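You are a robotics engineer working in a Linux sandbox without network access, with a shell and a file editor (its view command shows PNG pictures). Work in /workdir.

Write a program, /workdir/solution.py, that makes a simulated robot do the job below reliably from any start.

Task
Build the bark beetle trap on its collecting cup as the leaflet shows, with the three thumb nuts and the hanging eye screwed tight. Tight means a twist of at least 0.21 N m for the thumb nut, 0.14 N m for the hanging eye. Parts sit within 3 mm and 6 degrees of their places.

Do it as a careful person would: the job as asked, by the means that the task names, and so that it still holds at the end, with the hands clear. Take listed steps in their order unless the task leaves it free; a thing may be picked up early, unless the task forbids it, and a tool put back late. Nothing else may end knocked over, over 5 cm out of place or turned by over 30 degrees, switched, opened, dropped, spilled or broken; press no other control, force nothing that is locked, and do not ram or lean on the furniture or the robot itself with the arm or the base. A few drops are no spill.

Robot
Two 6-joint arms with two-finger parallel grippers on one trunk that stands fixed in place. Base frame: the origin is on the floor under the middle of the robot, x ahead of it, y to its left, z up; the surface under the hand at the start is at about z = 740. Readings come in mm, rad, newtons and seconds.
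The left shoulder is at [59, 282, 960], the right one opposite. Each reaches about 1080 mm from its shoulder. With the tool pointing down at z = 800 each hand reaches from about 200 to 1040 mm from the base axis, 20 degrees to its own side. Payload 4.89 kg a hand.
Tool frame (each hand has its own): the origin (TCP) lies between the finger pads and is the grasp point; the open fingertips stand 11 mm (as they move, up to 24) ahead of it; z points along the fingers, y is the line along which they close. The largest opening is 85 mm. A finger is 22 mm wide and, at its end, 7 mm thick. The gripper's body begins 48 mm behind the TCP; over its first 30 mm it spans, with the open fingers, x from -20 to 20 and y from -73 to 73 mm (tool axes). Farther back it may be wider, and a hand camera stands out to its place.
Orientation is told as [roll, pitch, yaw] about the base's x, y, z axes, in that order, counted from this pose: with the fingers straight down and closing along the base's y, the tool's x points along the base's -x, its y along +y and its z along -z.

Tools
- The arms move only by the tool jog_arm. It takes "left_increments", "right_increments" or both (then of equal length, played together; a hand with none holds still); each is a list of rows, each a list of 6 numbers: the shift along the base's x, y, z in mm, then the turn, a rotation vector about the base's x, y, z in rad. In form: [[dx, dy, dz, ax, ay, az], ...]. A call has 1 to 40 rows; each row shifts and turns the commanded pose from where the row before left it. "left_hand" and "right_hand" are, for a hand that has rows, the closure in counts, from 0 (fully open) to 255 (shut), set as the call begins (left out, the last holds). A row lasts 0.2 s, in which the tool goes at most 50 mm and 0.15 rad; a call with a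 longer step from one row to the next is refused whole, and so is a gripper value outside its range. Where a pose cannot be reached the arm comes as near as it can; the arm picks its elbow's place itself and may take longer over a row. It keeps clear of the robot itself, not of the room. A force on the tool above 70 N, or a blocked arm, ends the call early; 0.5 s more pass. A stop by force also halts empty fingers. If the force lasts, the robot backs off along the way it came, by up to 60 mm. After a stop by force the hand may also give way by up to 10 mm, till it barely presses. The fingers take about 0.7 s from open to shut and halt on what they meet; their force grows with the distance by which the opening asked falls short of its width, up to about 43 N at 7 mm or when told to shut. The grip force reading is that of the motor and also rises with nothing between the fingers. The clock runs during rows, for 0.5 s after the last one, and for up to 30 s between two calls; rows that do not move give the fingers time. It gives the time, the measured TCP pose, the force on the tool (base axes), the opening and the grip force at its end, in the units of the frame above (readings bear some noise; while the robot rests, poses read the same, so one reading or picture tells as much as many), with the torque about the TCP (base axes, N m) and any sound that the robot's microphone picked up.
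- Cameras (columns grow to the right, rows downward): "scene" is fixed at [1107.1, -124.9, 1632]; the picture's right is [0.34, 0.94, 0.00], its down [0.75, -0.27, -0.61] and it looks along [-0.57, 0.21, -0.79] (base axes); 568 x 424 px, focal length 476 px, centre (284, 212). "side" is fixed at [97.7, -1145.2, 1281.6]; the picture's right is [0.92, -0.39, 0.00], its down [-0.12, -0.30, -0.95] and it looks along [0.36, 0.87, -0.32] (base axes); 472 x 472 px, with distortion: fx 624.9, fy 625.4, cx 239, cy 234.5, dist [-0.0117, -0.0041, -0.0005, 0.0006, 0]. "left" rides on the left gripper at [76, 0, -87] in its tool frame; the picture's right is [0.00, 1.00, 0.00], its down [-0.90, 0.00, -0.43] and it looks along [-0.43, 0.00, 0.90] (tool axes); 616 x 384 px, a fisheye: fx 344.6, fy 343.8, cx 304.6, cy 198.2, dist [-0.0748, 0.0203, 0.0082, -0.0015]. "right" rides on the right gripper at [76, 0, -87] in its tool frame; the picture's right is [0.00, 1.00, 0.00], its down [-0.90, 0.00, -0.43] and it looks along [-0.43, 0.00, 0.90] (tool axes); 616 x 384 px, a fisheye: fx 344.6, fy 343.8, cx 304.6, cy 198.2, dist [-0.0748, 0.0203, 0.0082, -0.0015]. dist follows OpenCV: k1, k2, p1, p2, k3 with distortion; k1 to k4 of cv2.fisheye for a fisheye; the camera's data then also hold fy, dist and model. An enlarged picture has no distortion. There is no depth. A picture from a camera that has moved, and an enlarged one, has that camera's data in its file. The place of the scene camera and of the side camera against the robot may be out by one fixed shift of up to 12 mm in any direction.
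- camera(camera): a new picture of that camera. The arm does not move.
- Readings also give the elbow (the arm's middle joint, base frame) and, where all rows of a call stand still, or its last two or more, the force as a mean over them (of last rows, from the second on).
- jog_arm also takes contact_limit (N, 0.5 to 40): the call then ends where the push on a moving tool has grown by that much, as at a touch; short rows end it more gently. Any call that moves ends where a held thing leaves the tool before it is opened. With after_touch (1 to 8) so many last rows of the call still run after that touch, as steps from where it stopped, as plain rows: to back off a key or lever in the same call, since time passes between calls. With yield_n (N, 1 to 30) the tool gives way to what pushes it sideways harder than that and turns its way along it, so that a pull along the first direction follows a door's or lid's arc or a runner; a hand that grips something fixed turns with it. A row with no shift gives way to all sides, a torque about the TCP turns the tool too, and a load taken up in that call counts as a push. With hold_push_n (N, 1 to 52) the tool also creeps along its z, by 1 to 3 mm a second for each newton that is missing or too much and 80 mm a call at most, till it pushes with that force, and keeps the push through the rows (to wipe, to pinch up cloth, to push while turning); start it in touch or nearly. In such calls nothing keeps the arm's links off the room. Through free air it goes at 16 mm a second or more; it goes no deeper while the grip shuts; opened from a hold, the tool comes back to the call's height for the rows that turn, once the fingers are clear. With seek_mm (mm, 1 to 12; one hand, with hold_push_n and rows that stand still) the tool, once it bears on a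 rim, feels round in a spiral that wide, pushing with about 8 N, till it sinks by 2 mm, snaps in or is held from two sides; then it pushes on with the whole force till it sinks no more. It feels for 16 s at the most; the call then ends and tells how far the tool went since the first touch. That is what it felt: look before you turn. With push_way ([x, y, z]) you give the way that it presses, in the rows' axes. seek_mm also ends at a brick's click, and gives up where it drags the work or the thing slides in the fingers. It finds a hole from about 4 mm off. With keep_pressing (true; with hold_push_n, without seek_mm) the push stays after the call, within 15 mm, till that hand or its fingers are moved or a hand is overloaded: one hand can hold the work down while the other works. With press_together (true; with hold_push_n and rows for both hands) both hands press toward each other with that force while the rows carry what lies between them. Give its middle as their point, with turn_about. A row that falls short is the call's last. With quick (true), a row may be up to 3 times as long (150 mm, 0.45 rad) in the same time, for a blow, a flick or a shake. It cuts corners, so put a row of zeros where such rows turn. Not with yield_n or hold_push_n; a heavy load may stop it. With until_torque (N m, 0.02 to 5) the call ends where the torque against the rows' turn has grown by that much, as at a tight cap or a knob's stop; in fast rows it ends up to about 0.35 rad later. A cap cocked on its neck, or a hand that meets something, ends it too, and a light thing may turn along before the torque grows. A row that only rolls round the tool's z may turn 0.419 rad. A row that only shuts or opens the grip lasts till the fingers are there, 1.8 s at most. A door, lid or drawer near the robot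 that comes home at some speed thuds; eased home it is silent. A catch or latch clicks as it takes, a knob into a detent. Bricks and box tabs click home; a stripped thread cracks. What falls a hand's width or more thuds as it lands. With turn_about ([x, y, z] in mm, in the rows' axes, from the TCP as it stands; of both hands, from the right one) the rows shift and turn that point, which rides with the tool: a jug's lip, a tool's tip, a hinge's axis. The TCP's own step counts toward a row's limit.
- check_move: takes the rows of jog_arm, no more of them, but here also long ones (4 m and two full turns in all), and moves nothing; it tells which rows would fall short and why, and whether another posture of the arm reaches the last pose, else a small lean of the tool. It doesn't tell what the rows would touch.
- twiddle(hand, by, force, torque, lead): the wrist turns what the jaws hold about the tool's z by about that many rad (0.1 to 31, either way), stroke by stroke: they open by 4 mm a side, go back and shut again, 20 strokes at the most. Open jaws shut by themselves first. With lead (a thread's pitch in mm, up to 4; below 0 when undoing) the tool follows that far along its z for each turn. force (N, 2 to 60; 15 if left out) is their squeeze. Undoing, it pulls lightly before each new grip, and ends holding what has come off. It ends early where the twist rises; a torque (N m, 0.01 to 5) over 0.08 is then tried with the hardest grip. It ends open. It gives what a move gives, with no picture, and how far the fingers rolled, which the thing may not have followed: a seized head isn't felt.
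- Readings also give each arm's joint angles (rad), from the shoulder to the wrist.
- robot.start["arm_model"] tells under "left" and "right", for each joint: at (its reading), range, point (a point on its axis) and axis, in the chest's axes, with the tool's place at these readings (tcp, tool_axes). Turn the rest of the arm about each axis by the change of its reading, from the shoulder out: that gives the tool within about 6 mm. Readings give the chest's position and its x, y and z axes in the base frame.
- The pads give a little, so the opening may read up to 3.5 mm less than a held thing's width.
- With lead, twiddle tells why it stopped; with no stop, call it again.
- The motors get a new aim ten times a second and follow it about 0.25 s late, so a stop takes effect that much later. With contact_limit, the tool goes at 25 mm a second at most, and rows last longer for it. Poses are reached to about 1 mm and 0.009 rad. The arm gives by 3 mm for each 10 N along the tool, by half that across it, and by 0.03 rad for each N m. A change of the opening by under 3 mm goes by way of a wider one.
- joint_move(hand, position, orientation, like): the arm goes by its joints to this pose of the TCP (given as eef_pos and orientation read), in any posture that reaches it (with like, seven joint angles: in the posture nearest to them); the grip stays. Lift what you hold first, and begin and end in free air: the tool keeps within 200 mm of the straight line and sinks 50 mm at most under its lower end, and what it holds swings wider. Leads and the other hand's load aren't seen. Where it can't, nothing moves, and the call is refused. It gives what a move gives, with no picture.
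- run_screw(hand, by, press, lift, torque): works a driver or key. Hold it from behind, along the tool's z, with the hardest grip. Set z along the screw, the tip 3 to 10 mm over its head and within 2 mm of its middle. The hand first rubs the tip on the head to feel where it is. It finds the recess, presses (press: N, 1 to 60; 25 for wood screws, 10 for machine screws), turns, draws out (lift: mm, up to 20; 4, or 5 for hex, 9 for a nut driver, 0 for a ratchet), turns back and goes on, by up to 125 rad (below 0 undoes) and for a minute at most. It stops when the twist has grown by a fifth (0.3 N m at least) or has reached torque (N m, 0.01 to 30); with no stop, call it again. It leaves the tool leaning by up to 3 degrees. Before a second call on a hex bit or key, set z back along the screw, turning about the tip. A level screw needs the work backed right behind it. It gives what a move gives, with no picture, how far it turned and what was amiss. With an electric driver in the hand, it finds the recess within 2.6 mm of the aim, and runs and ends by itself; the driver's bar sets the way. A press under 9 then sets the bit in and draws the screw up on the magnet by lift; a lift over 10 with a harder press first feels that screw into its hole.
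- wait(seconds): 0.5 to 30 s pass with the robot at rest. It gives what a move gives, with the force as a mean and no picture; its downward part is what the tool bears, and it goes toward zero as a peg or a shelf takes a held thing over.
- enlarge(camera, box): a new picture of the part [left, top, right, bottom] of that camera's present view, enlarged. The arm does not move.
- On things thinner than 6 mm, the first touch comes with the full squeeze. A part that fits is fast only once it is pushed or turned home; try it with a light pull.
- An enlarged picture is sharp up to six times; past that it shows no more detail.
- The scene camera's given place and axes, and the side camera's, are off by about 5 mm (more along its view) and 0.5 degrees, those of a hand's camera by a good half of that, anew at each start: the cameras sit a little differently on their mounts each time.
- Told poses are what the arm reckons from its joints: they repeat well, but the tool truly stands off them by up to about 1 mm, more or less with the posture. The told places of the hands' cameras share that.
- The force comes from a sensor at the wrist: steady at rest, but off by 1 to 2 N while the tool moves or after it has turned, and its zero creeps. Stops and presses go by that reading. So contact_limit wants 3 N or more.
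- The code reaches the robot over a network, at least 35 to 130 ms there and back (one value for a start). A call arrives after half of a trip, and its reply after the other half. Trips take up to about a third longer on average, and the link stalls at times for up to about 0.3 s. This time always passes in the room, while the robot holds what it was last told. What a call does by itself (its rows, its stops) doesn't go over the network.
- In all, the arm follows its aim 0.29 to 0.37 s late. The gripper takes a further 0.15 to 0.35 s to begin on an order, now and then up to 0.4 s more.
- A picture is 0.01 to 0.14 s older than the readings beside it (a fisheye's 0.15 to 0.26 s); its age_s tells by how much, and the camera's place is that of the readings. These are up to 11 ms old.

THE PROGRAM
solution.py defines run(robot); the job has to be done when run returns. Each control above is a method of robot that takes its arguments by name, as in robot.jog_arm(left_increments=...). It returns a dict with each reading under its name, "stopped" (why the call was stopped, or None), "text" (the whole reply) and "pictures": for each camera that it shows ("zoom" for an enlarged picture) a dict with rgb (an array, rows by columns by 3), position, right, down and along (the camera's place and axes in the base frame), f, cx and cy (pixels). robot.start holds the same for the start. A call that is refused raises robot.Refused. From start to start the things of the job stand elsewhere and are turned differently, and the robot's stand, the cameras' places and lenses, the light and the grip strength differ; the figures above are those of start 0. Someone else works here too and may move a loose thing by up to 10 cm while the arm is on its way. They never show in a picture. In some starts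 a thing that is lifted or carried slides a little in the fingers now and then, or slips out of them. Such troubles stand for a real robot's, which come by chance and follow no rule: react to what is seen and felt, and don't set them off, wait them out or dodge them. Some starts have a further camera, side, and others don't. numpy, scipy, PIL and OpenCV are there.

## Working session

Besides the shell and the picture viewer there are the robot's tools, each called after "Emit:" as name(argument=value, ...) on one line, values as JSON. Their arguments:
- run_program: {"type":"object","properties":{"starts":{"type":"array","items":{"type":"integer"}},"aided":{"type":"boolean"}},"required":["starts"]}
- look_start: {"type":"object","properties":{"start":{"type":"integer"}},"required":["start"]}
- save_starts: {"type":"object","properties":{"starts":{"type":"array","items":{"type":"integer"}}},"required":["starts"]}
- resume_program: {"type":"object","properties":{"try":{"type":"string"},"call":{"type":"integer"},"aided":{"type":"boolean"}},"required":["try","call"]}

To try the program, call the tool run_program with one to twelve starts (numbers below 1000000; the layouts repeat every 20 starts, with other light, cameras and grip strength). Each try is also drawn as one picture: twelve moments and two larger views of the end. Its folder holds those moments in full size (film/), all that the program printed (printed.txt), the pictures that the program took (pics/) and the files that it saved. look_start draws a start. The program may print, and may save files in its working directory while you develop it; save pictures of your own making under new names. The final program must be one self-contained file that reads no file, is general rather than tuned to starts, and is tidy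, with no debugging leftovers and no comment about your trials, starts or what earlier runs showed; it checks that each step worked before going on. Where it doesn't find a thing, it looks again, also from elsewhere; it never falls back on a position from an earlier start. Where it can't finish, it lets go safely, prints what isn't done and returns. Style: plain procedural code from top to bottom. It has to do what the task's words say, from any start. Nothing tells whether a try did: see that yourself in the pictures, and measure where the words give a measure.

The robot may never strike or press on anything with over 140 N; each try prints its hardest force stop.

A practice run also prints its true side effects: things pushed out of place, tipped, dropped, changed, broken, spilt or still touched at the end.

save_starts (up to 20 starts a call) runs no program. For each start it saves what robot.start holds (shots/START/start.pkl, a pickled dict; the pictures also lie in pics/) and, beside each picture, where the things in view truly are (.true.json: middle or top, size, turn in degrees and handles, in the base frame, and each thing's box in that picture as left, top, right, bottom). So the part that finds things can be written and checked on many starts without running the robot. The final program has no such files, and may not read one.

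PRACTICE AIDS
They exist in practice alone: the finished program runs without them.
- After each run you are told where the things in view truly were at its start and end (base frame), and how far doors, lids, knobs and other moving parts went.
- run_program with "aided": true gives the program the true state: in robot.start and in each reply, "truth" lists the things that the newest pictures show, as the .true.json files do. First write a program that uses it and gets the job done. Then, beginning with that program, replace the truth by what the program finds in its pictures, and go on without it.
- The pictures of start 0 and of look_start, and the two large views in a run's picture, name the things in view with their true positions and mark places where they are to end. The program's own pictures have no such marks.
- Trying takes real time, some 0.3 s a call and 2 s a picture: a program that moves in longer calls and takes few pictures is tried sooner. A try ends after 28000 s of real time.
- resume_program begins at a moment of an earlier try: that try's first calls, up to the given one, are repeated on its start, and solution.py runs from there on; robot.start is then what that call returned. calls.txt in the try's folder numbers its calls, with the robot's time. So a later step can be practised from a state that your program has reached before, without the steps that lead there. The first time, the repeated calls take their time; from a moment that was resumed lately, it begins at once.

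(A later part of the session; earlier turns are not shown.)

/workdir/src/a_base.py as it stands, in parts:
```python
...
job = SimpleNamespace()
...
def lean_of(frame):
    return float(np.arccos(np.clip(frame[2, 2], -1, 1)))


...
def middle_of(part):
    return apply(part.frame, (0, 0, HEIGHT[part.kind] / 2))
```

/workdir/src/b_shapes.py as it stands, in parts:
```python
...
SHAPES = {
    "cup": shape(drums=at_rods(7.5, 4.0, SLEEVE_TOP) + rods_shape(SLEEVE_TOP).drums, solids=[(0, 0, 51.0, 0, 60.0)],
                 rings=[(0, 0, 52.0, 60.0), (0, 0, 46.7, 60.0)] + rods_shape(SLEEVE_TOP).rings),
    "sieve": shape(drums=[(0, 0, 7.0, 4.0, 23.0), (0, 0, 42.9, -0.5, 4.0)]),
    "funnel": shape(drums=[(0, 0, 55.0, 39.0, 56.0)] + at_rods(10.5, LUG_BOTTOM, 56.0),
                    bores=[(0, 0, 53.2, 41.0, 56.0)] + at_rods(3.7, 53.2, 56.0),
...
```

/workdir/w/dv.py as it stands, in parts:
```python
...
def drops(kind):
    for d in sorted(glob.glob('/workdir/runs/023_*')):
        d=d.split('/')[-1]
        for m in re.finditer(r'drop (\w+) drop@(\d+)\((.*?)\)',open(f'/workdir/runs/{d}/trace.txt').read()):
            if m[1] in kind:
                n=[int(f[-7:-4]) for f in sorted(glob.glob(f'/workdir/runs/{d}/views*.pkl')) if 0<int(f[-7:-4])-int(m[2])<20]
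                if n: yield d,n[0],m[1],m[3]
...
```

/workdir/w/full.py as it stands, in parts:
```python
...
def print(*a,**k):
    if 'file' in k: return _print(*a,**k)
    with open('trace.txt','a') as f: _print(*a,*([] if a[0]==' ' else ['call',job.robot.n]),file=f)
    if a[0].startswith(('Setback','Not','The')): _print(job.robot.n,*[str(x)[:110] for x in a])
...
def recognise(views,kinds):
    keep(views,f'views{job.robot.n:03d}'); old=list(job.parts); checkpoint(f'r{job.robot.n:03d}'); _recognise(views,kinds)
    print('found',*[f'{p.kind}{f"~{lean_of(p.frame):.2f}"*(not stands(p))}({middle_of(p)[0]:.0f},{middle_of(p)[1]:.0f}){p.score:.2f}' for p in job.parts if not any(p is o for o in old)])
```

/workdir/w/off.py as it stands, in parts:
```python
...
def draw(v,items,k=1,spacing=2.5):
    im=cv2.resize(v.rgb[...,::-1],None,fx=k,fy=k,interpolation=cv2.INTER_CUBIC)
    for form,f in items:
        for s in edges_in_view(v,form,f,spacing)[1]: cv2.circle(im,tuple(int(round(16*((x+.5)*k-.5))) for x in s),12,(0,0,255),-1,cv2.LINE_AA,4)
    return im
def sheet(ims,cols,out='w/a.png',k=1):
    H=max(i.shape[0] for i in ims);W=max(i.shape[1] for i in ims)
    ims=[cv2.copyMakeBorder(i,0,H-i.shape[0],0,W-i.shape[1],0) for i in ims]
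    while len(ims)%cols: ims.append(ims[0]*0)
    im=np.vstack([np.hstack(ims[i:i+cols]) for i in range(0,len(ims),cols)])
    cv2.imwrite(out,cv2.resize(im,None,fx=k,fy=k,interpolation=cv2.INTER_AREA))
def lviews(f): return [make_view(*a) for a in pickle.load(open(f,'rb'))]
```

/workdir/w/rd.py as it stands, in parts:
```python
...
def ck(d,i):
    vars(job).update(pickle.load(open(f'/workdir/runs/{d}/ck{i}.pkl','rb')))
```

```bash
cd /workdir; cat w/dv.py w/rd.py w/off.py w/ed.py w/fv.py w/l.py; ls runs | tail -14; ls runs/023_* | head -40; df -h . | tail -1
```

```text
exec(open('/workdir/w/rd.py').read())
def drops(kind):
    for d in sorted(glob.glob('/workdir/runs/023_*')):
        d=d.split('/')[-1]
        for m in re.finditer(r'drop (\w+) drop@(\d+)\((.*?)\)',open(f'/workdir/runs/{d}/trace.txt').read()):
            if m[1] in kind:
                n=[int(f[-7:-4]) for f in sorted(glob.glob(f'/workdir/runs/{d}/views*.pkl')) if 0<int(f[-7:-4])-int(m[2])<20]
                if n: yield d,n[0],m[1],m[3]
if __name__=='__main__' and len(sys.argv)>1:
    ims=[]; R=int(sys.argv[2])
    for d,n,k,t in drops(sys.argv[1]):
        ck(d,f'r{n:03d}'); V=lviews(f'/workdir/runs/{d}/views{n:03d}.pkl'); v=V[1]; c=project(v,[(*job.last_seen[k][:2],750)])[0]; r=R*pixels_per_mm(v,np.array((*job.last_seen[k][:2],750)))
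        im=cv2.resize(cv2.getRectSubPix(v.rgb[...,::-1].copy(),(int(2*r),int(2*r)),tuple(c)),(250,250),interpolation=cv2.INTER_AREA)
        cv2.putText(im,f'{d[9:]}:{n} {t}',(2,14),0,.45,(0,255,255),1); ims.append(im)
    sheet(ims,6)
exec(open('/workdir/w/off.py').read())
import re,ast
def readlog(d):
    out=[]
    for l in open('/workdir/runs/'+d+'/log.txt'):
        m=re.match(r'(\d+) (\w+) (\{.*?\}) -> ?(.*)',l); i=int(m[1])
        if m[2] in('camera','enlarge'): continue
        k=ast.literal_eval(m[3]); h='left' if 'left_increments' in k or k.get('hand')=='left' else 'right'
        q=re.match(r'(\S+) (\[.*?\]) (\[.*?\]) (\[.*?\]) (\[.*?\]) (\S+) ?(.*)',m[4]); P,O,F,M=[np.array(ast.literal_eval(q[j])) for j in(2,3,4,5)]
        T=pose(P,Rotation.from_euler('xyz',O).as_rotvec())@DOWN
        out.append(SimpleNamespace(i=i,h=h,k=k,T=T,F=F,M=M,o=float(q[6]),t=float(q[1]),txt=q[7],roll=arm_posture(h,T).roll))
    return out
def ck(d,i):
    vars(job).update(pickle.load(open(f'/workdir/runs/{d}/ck{i}.pkl','rb')))
import sys,glob,json,time; sys.path.insert(0,'/workdir/w')
from lib import load
exec(''.join(open(f).read() for f in sorted(glob.glob('/workdir/src/[a-y]_*.py'))))
np.set_printoptions(precision=2,suppress=True,linewidth=200)
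MOUNT=np.eye(4); MOUNT[:3]=np.array([[0,1,0],[-.9025,0,-.4306],[-.4306,0,.9025],[76.3,0,-86.8]]).T
job.mount={h:MOUNT.copy() for h in HANDS}
def lview(f,hand=None,opening=85):
    p=load(f); hand=hand or f.split('_')[-1]
    v=make_view(p,hand,np.eye(4),opening); v.tool=v.told@inverse(MOUNT); return v
ALLT=json.load(open('/workdir/w/allt.json'))
import pickle
job.base={'left':np.array([60,420,960.]),'right':np.array([60,-420,960.])}
def draw(v,items,k=1,spacing=2.5):
    im=cv2.resize(v.rgb[...,::-1],None,fx=k,fy=k,interpolation=cv2.INTER_CUBIC)
    for form,f in items:
        for s in edges_in_view(v,form,f,spacing)[1]: cv2.circle(im,tuple(int(round(16*((x+.5)*k-.5))) for x in s),12,(0,0,255),-1,cv2.LINE_AA,4)
    return im
def sheet(ims,cols,out='w/a.png',k=1):
    H=max(i.shape[0] for i in ims);W=max(i.shape[1] for i in ims)
    ims=[cv2.copyMakeBorder(i,0,H-i.shape[0],0,W-i.shape[1],0) for i in ims]
    while len(ims)%cols: ims.append(ims[0]*0)
    im=np.vstack([np.hstack(ims[i:i+cols]) for i in range(0,len(ims),cols)])
    cv2.imwrite(out,cv2.resize(im,None,fx=k,fy=k,interpolation=cv2.INTER_AREA))
def lviews(f): return [make_view(*a) for a in pickle.load(open(f,'rb'))]
def sub(f,*pairs):
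    s=open('/workdir/'+f).read()
    for a,b in pairs:
        assert a in s,(f,a); s=s.replace(a,b)
    open('/workdir/'+f,'w').write(s)
def redef(f,name,text):
    import re
    s=open('/workdir/'+f).read(); a=s.index('def '+name+'('); m=re.search(r'\n\n\n(?=\S|$)',s[a:]); b=a+m.end()
    open('/workdir/'+f,'w').write(s[:a]+(text.strip('\n')+'\n\n\n' if text.strip() else '')+s[b:])
exec(open('/workdir/w/off.py').read())
# fv.py cols scale files
ims=[]
for f in sys.argv[3:]:
    a,form,frame,freedom,screens,pivot,job.mount,r=pickle.load(open(f,'rb'))
    im=draw(make_view(*a),[(form,r[0])],spacing=2.5); cv2.putText(im,f.split('/')[-1][3:-4]+f' {r[1]:.2f}',(3,22),0,.8,(0,255,255),2); ims.append(im)
sheet(ims,int(sys.argv[1]),k=float(sys.argv[2]))
import sys,re,glob,ast
import numpy as np
# l.py run from to : merged compact log
d=glob.glob('/workdir/runs/'+sys.argv[1])[0]; a,b=int(sys.argv[2]),int(sys.argv[3])
T={}; n=0
for l in open(d+'/trace.txt'):
    m=re.match(r'\s+fit(\d+)_\d+_(\S+) (.*)',l)
    if m: n=int(m[1]); T.setdefault(n,[]).append(m[2].replace('<genexpr>','g')+' '+re.sub(r'\s+',' ',m[3]).replace('0.','.'))
    elif not l.startswith('checkpoint'):
        m=re.search(r'call (\d+)',l); n=int(m[1]) if m else n; T.setdefault(n,[]).append('## '+l.strip()[:400])
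f=lambda v,p=1:' '.join(('%.*f'%(p,x)).replace('0.','.',1) if abs(x)<1 and p>1 else '%.*f'%(p,x) for x in v)
for l in open(d+'/log.txt'):
    m=re.match(r'(\d+) (\w+) (\{.*?\}) -> ?(.*)',l); i=int(m[1])
    if not a<=i<=b: continue
    k=ast.literal_eval(m[3])
    if m[2] in('camera','enlarge'): print(i,'pic',' | '.join(T.get(i,[]))); continue
    h='left' if 'left_increments' in k or k.get('hand')=='left' else 'right'; r=k.pop(h+'_increments',(0,[0]*6)); c=k.pop(h+'_hand',None)
    q=re.match(r'(\S+) (\[.*?\]) (\[.*?\]) (\[.*?\]) (\[.*?\]) (\S+) ?(.*)',m[4]); P,O,F,M=[ast.literal_eval(q[j]) for j in(2,3,4,5)]
    t=re.sub(r'[a-z]* joints allow[^]]*]','',q[7]); t=re.sub(r'the commanded pose is now the measured one|\((left|right) hand\)|stopped in','',t).strip()
    print(i,h[0].upper(),f'{r[0]}x[{f(r[1][:3],0)}|{r[1][5]:.2f}]',f'o{85-c/3:.0f}' if c is not None else '',*[f'{x[:2]}{y}' for x,y in k.items()],'>',f(P),'|',f(O,2),'F',f(F,0),'M',f(M,2),'o',q[6],t[:150],' | '.join(T.get(i,[])))
022_start56
022_start57
023_start61
023_start62
023_start63
023_start64
023_start66
023_start67
023_start69
023_start70
023_start72
023_start74
023_start75
023_start78
runs/023_start61:
calls.txt
ckeye.pkl
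ckfunnel.pkl
cknut.pkl
ckr037.pkl
ckr063.pkl
ckr086.pkl
ckr122.pkl
ckr132.pkl
ckr145.pkl
ckr181.pkl
ckr192.pkl
ckr205.pkl
ckr241.pkl
ckr264.pkl
ckr286.pkl
ckr299.pkl
ckr335.pkl
ckr349.pkl
ckr385.pkl
ckr413.pkl
ckr437.pkl
ckr488.pkl
ckr498.pkl
ckr509.pkl
ckr516.pkl
ckr523.pkl
ckr529.pkl
ckr551.pkl
ckshort.pkl
cksieve.pkl
film
film.png
fit041_001_locate.pkl
fit045_002_locate.pkl
fit049_003_locate.pkl
fit054_004_locate.pkl
fit058_005_locate.pkl
fit062_006_locate.pkl
/dev/vda        252G   12G   71G  14% /
```

```bash
cd /workdir; for d in runs/023_*/; do echo "== $d"; grep -E "^funnel" $d/printed.txt | cut -c1-700; done
```

```text
== runs/023_start61/
funnel g0.01 drop@75(z285,t0.4,s0.0) <122 her hand can take the funnel from where it is> <135 funnel is not where it was> <181 her hand can take the funnel from where it is> <195 funnel is not where it was> <241 her hand can take the funnel from where it is>
== runs/023_start62/
funnel g0.00 drop@104(z230,t0.4,s0.0) <118 funnel is not where it was> g0.68 drop@176(z225,t0.0,s0.0) <190 funnel is not where it was> <239 funnel is not where it was> <253 funnel is not where it was>
== runs/023_start63/
funnel g0.00 drop@84(z307,t0.5,s0.0) <98 funnel is not where it was> <108 her hand can take the funnel from where it is> <153 her hand can take the funnel from where it is> <166 funnel is not where it was> <176 her hand can take the funnel from where it is>
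== runs/023_start64/
funnel g0.00 drop@121(z322,t0.3,s0.0) <135 funnel is not where it was> <185 funnel is not where it was> <234 funnel is not where it was> <284 funnel is not where it was> <331 her hand can take the funnel from where it is>
== runs/023_start66/
funnel g0.00 drop@75(z345,t0.4,s0.0) <88 funnel is not where it was> <98 her hand can take the funnel from where it is> <107 her hand can take the funnel from where it is> <116 her hand can take the funnel from where it is> <125 her hand can take the funnel from where it is>
== runs/023_start67/
funnel g0.00 drop@75(z345,t0.4,s0.35) <88 funnel is not where it was> <101 funnel is not where it was> <114 funnel is not where it was> <124 her hand can take the funnel from where it is> <169 her hand can take the funnel from where it is>
== runs/023_start69/
funnel g0.00 drop@89(z345,t0.6,s0.35) g0.78 drop@109(z345,t0.0,s0.35) <119 her hand can take the funnel from where it is> <131 funnel is not where it was> <144 funnel is not where it was> g0.64 drop@165(z334,t0.5,s0.0)
== runs/023_start70/
funnel g0.00 drop@75(z345,t0.3,s0.35) <88 funnel is not where it was> <100 left arm did not get where it was sent (stopped> <103 left arm did not get where it was sent (it fell> <107 left arm did not get where it was sent (it fell> <111 left arm did not get where it was sent (it fell>
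== runs/023_start72/
funnel g0.00 <73 left arm did not get where it was sent (stopped> g0.00 drop@96(z345,t0.4,s0.35) g0.00 drop@116(z345,t0.0,s0.35) <130 funnel is not where it was> <146 funnel is not where it was> <156 her hand can take the funnel from where it is>
== runs/023_start74/
funnel g0.00 drop@88(z345,t0.5,s0.35) <101 funnel is not where it was> g0.79 drop@159(z339,t0.0,s0.0) <170 her hand can take the funnel from where it is> <182 funnel is not where it was> g0.86 drop@203(z247,t0.6,s0.0)
== runs/023_start75/
funnel g0.00 drop@75(z345,t0.7,s0.35) <88 funnel is not where it was> <138 funnel is not where it was> <187 funnel is not where it was> <234 her hand can take the funnel from where it is> <247 funnel is not where it was>
== runs/023_start78/
funnel g0.01 drop@94(z212,t0.3,s0.0) <108 funnel is not where it was> <121 funnel is not where it was> <167 her hand can take the funnel from where it is> <177 her hand can take the funnel from where it is> <189 funnel is not where it was>
```

```bash
cd /workdir; grep -l "left the\|leaves\|has left" runs/*/log.txt | head -20; grep -h -o "stopped[^.]*" runs/02[0-3]*/log.txt | sed 's/[0-9]\+/N/g' | sort | uniq -c | sort -rn | head -20
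```

```text
runs/020_start0/log.txt
runs/022_start42/log.txt
runs/022_start44/log.txt
runs/022_start45/log.txt
runs/023_start72/log.txt
runs/023_start75/log.txt
     97 stopped in row N (right hand): the force on the tool changed by as much as was asked; the commanded pose now lies on the row's line, as far along as the tool got
     84 stopped in row N (right hand): the torque grew by the amount asked; the commanded pose is now the measured one
     13 stopped in row N (left hand): the force on the tool changed by as much as was asked; the commanded pose now lies on the row's line, as far along as the tool got
      5 stopped in row N (right hand): the arm was blocked (forearm on something outside); the commanded pose is now the measured one
      4 stopped in row N (right hand): the held thing left the tool; the commanded pose is now the measured one
      3 stopped in row N (left hand): the held thing left the tool; the commanded pose is now the measured one
      1 stopped in row N (right hand): the force on the tool passed its limit at N N (the readings are from after the stop); the commanded pose is now the measured one
      1 stopped in row N (left hand): the force on the tool passed its limit at N N (the readings are from after the stop); the commanded pose is now the measured one
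```

```bash
cd /workdir; python3 w/l.py 023_start72 70 74 | cut -c1-260; python3 w/l.py 023_start70 96 108 | cut -c1-300
```

```text
70 L 2x[2 1 -27|-0.00]  > 744.8 124.1 828.3 | -.00 -.01 -.31 F 0 0 -0 M -.06 .03 -.01 o 16.0  
71 L 8x[0 -0 -20|0.00]  co5.0 > 744.7 124.2 808.2 | -.00 -.01 -.31 F -1 0 1 M -.04 -.11 -.01 o 16.0  
72 L 1x[0 0 0|0.00] o0 > 744.7 124.1 808.2 | -.00 -.01 -.31 F -1 0 1 M -.04 -.08 -.01 o 5.2  
73 L 11x[0 0 277|0.00]  > 746.4 124.4 1003.9 | -.00 -.01 -.31 F 2 0 -1 M -.02 .15 .00 o 0.0 row 9 : the held thing left the tool; ## sSetback: the left arm did not get where it was sent (stopped in row 9 (left hand): the held thing left the tool; the commanded
74 L 1x[0 0 0|0.00] o16 > 744.7 124.1 1003.1 | -.00 -.01 -.31 F -0 0 -0 M -.07 -.08 -.01 o 16.0  
96 L 6x[80 80 0|-0.00] o85 > 783.2 529.2 1085.1 | -.00 .20 .00 F -1 0 0 M -.02 -.14 .01 o 85.2  
97 pic 
98 pic ## found funnel~0.78(584,186)0.35 call 98
99 L 21x[-197 -358 0|0.65] o85 > 587.7 170.7 1085.8 | .69 -.07 .78 F -3 2 -1 M -.13 -.22 -.09 o 85.2  
100 L 9x[0 0 -199|-0.00]  > 587.1 170.3 916.1 | .65 -.04 .77 F -4 4 0 M -.41 -.34 -.18 o 85.2 stops so far: 1, the hardest at 70 N  row 9 : the force on the tool passed its limit at 70 N (the readings are from after the stop); ## sSetback: the left arm did not get where it was sent (stopped in row 9
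101 L 8x[0 0 169|0.00]  > 587.1 170.0 1085.6 | .67 -.05 .78 F -3 2 -1 M -.08 -.24 -.12 o 85.2 stops so far: 1, the hardest at 70 N 
102 L 2x[0 -0 0|0.02] o85 > 588.4 170.4 1085.7 | .70 -.08 .78 F -4 2 -2 M -.10 -.24 -.13 o 85.2 stops so far: 1, the hardest at 70 N 
103 L 9x[0 0 -199|-0.00]  > 593.1 163.1 909.5 | .58 .01 .77 F -5 -1 62 M -5.23 -.33 -.41 o 85.2 stops so far: 1, the hardest at 70 N ## sSetback: the left arm did not get where it was sent (it fell short) call 103
104 L 9x[0 0 176|0.00]  > 587.9 170.1 1061.6 | .70 -.09 .79 F -3 2 -1 M -.11 -.22 -.12 o 85.2 stops so far: 1, the hardest at 70 N 
105 L 3x[5 -7 23|-0.02]  > 592.8 162.9 1084.8 | .58 .01 .77 F -3 2 -1 M -.16 -.27 -.05 o 85.2 stops so far: 1, the hardest at 70 N 
106 L 3x[-6 7 0|0.02] o85 > 587.7 170.0 1085.3 | .69 -.07 .78 F -3 2 -1 M -.11 -.25 -.12 o 85.2 stops so far: 1, the hardest at 70 N 
107 L 9x[0 0 -199|0.00]  > 592.6 163.0 908.5 | .58 .02 .77 F -3 -2 59 M -4.82 -.18 -.28 o 85.2 stops so far: 1, the hardest at 70 N ## sSetback: the left arm did not get where it was sent (it fell short) call 107
108 L 9x[0 0 176|0.00]  > 587.3 169.6 1061.8 | .69 -.07 .78 F -3 2 -1 M -.13 -.23 -.10 o 85.2 stops so far: 1, the hardest at 70 N 
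```

```bash
cd /workdir; for d in 020_start0 022_start42 022_start44 022_start45 023_start72 023_start75; do for n in $(grep "held thing left" runs/$d/log.txt | cut -d' ' -f1); do echo "== $d"; python3 w/l.py $d $((n-1)) $n | cut -c1-170; done; done
```

```text
== 020_start0
== 022_start42
444 R 9x[-0 0 -12|-0.00]  co4.0 > 644.7 51.6 839.6 | .01 -.01 .59 F -0 0 0 M .03 -.01 -.01 o 13.7 stops so far: 1, the hardest at 94 N  row 6 : the force on the tool chan
445 R 18x[1 -1 211|-0.00]  > 645.2 50.1 946.0 | .01 -.01 .59 F 0 -1 0 M .08 .04 .01 o 0.0 stops so far: 1, the hardest at 94 N  row 11 : the held thing left the tool; 
== 022_start44
60 L 1x[0 0 0|0.00] o0 > 676.9 74.0 788.8 | -.00 .00 -.35 F -0 0 0 M .00 -.01 .00 o 14.8  
61 L 12x[0 0 296|0.00]  > 677.0 73.4 1084.2 | -.00 -.00 -.35 F -0 -0 -1 M .04 -.03 -.02 o 0.0 heard: thud  row 12 : the held thing left the tool; 
== 022_start44
320 R 18x[-372 -525 15|-0.38]  > 469.3 -497.7 1101.4 | -.01 .00 .01 F 0 1 0 M -.15 .03 .00 o 28.4  
321 L 11x[0 0 271|0.00]  > 660.0 515.2 980.0 | -.01 -.00 .29 F 1 1 -1 M -.09 .05 .00 o 0.0 row 8 : the held thing left the tool; 
== 022_start45
485 R 1x[0 0 0|-0.04]  > 679.1 36.5 1011.9 | .00 .00 3.00 F -0 -0 0 M .03 -.05 .03 o 27.6  
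486 R 6x[0 0 73|0.00]  > 680.4 35.9 1057.9 | -.01 .01 3.00 F -0 -0 -0 M .05 -.06 .01 o 0.0 row 5 : the held thing left the tool; 
== 023_start72
72 L 1x[0 0 0|0.00] o0 > 744.7 124.1 808.2 | -.00 -.01 -.31 F -1 0 1 M -.04 -.08 -.01 o 5.2  
73 L 11x[0 0 277|0.00]  > 746.4 124.4 1003.9 | -.00 -.01 -.31 F 2 0 -1 M -.02 .15 .00 o 0.0 row 9 : the held thing left the tool; ## sSetback: the left arm did not get wh
== 023_start75
403 R 1x[0 0 0|0.00] o0 > 636.7 -159.1 776.1 | .00 .00 -.79 F 2 1 3 M .11 -.01 -.01 o 27.6  
404 R 12x[0 0 310|0.00]  > 637.4 -160.3 952.1 | .00 -.00 -.79 F -0 0 0 M -.06 -.06 .01 o 0.0 row 8 : the held thing left the tool; ## sSetback: the right arm did not get Traceback (most recent call last):
  File "/workdir/w/l.py", line 6, in <module>
    for l in open(d+'/trace.txt'):
             ~~~~^^^^^^^^^^^^^^^^
FileNotFoundError: [Errno 2] No such file or directory: '/workdir/runs/020_start0/trace.txt'
```

```bash
cd /workdir; cat > w/t1.py <<'E'
exec(open('/workdir/w/dv.py').read().split("if __name__")[0])
ims=[]
for d,n,k,t in drops('funnel'):
    ck(d,f'r{n:03d}'); V=lviews(f'/workdir/runs/{d}/views{n:03d}.pkl')
    print(d,n,len(V),[v.rgb.shape for v in V][:2],job.last_seen[k])
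    im=V[0].rgb[...,::-1].copy(); cv2.putText(im,f'{d[9:]}:{n} {t}',(2,14),0,.6,(0,255,255),1); ims.append(im)
sheet(ims,3,k=.9)
E
python3 w/t1.py
```

```text
023_start61 86 4 [(384, 616, 3), (616, 616, 3)] [455.27 225.7  982.47]
023_start62 115 4 [(384, 616, 3), (616, 616, 3)] [684.58 295.88 892.05]
023_start62 187 4 [(384, 616, 3), (616, 616, 3)] [716.96 363.59 875.35]
023_start63 95 4 [(384, 616, 3), (616, 616, 3)] [424.39 159.22 999.01]
023_start64 132 4 [(384, 616, 3), (616, 616, 3)] [ 652.29  272.61 1007.26]
023_start66 85 4 [(384, 616, 3), (616, 616, 3)] [ 687.82  224.41 1010.1 ]
023_start67 85 4 [(384, 616, 3), (616, 616, 3)] [ 420.14  144.35 1010.63]
023_start69 99 4 [(384, 616, 3), (616, 616, 3)] [663.84 233.56 998.08]
023_start69 119 4 [(384, 616, 3), (616, 616, 3)] [ 692.25  273.12 1011.43]
023_start70 85 4 [(384, 616, 3), (616, 616, 3)] [ 581.19  140.41 1010.48]
023_start72 106 4 [(384, 616, 3), (616, 616, 3)] [ 681.23   99.07 1018.87]
023_start72 126 4 [(384, 616, 3), (616, 616, 3)] [ 659.79   29.76 1013.75]
023_start74 98 4 [(384, 616, 3), (616, 616, 3)] [ 592.43  192.86 1031.11]
023_start74 170 4 [(384, 616, 3), (616, 616, 3)] [ 549.83  241.56 1010.4 ]
023_start75 85 4 [(384, 616, 3), (616, 616, 3)] [ 547.27  182.32 1011.91]
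023_start78 105 4 [(384, 616, 3), (616, 616, 3)] [634.44 275.85 869.84]
```

View /workdir/w/a.png

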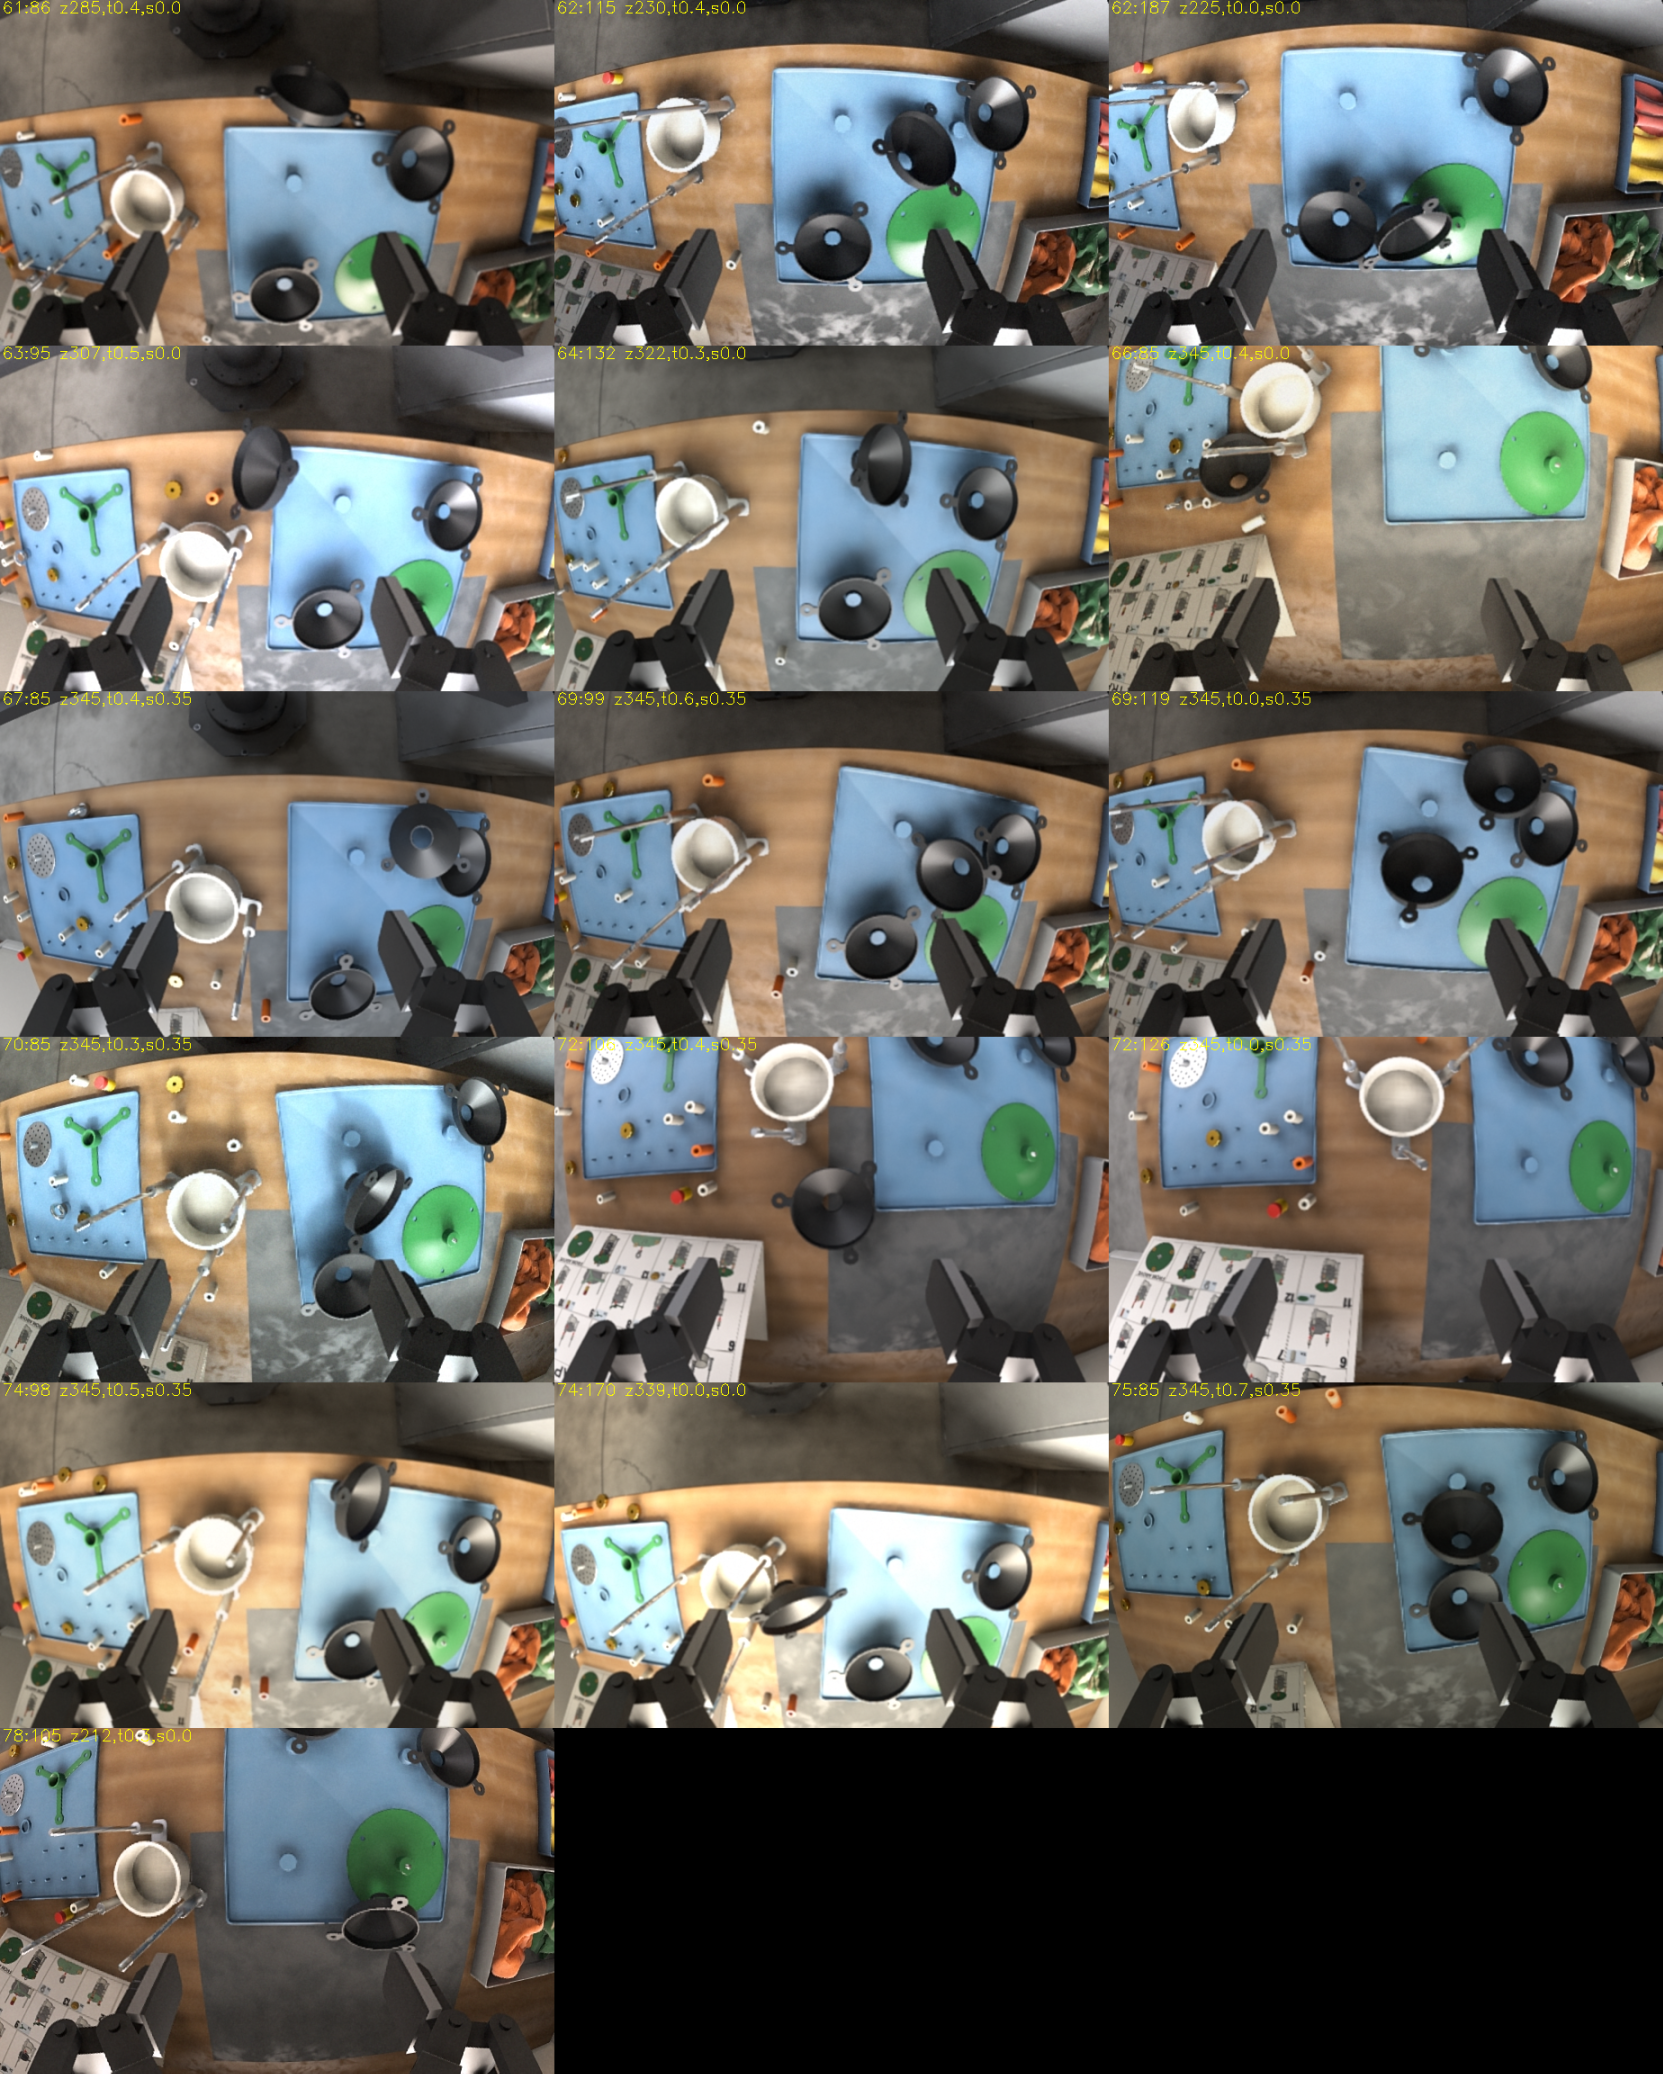

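```bash
cd /workdir; for d in runs/023_*/; do echo -n "${d:14:2} "; grep -E "^(short|long|vial)" $d/printed.txt | sed -E 's/her hand can take the [a-z ]*/NOGRIP/g; s/[a-z ]* is not where it was/ NOTTHERE/g' | cut -c1-300; done; cat > w/t1.py <<'E'
exec(open('/workdir/w/dv.py').read().split("if __name__")[0])
ims=[]
for d,n,k,t in drops(('short','long','vial')):
    ck(d,f'r{n:03d}'); V=lviews(f'/workdir/runs/{d}/views{n:03d}.pkl'); old=list(job.parts)
    recognise(V,[k]); new=[p for p in job.parts if not any(p is o for o in old)]
    print(d,n,k,[(round(lean_of(p.frame),2),middle_of(p),round(p.score,2)) for p in new],job.last_seen[k])
    im=draw(V[1],[(SHAPES[p.kind],p.frame) for p in new],spacing=5); cv2.putText(im,f'{d[9:]}:{n} {k} {t}',(2,18),0,.8,(0,255,255),2); ims.append(im)
sheet(ims,4,k=.75)
E
python3 w/t1.py
```

```text
61 short g0.00 drop@478(z345,t0.7,s0.35) <488 NOGRIP> <498 NOGRIP> <509 NOGRIP>
62 short g0.00 drop@411(z246,t0.6,s0.0) <422 NOGRIP> <432 NOGRIP> <447 NOTTHERE>
63 vial g0.02 drop@371(z310,t0.5,s0.0) <422 NOTTHERE> <436 NOTTHERE> <449 NOTTHERE>
64 long g0.01 drop@492(z345,t0.5,s0.35) <503 NOGRIP> <513 NOGRIP> <528 NOTTHERE>
66 short <210 short spacer needs another grip> <214 NOTTHERE> <233 hand met something beside the short spacer> <241 hand met something beside the short spacer>
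67 long g0.00 drop@370(z278,t0.5,s0.0) <419 NOGRIP> <430 NOGRIP> <441 NOGRIP>
69 short g0.00 drop@328(z322,t0.6,s0.0) g0.00 OK
70 short g0.00 drop@204(z345,t0.5,s0.35) <214 NOGRIP> g1.57 OK
72 long g0.00 drop@312(z325,t0.6,s0.0) g1.58 OK
74 long g0.00 drop@401(z345,t0.5,s0.35) <412 NOGRIP> <422 NOGRIP> <433 NOGRIP>
75 long g0.00 drop@442(z345,t0.3,s0.35) <453 NOGRIP> <463 NOGRIP> <474 NOGRIP>
78 vial g0.02 drop@339(z264,t0.4,s0.0) <352 NOGRIP> <363 NOGRIP> <374 NOGRIP>
023_start61 488 short [(1.57, array([739.44, -11.24, 748.  ]), np.float64(0.65))] [ 741.2    32.54 1047.01]
023_start62 422 short [(1.57, array([758.84, -95.63, 752.  ]), np.float64(0.49))] [867.07  80.33 944.66]
023_start63 383 vial [] [ 459.32 -444.11 1004.77]
023_start64 503 long [(1.57, array([813.7 , -41.19, 748.  ]), np.float64(0.44))] [ 850.77   32.42 1041.12]
023_start67 383 long [] [607.57 -81.89 968.44]
023_start69 341 short [(0.0, array([662.24, -85.48, 764.  ]), np.float64(0.87))] [ 689.67  -82.93 1019.06]
023_start70 214 short [(1.57, array([475.  ,  -6.98, 748.  ]), np.float64(0.61))] [ 548.29   25.32 1042.38]
023_start72 323 long [(1.57, array([399.99,  56.62, 748.  ]), np.float64(0.58))] [ 456.98   11.35 1017.57]
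023_start74 412 long [(1.57, array([ 850.29, -282.52,  748.  ]), np.float64(0.47))] [ 721.77    0.12 1035.86]
023_start75 453 long [(1.57, array([440.87, -13.91, 748.  ]), np.float64(0.62))] [ 441.29   29.6  1031.57]
023_start78 352 vial [(1.57, array([ 729.48, -130.53,  750.  ]), np.float64(0.56))] [ 701.18 -156.29  956.51]
```

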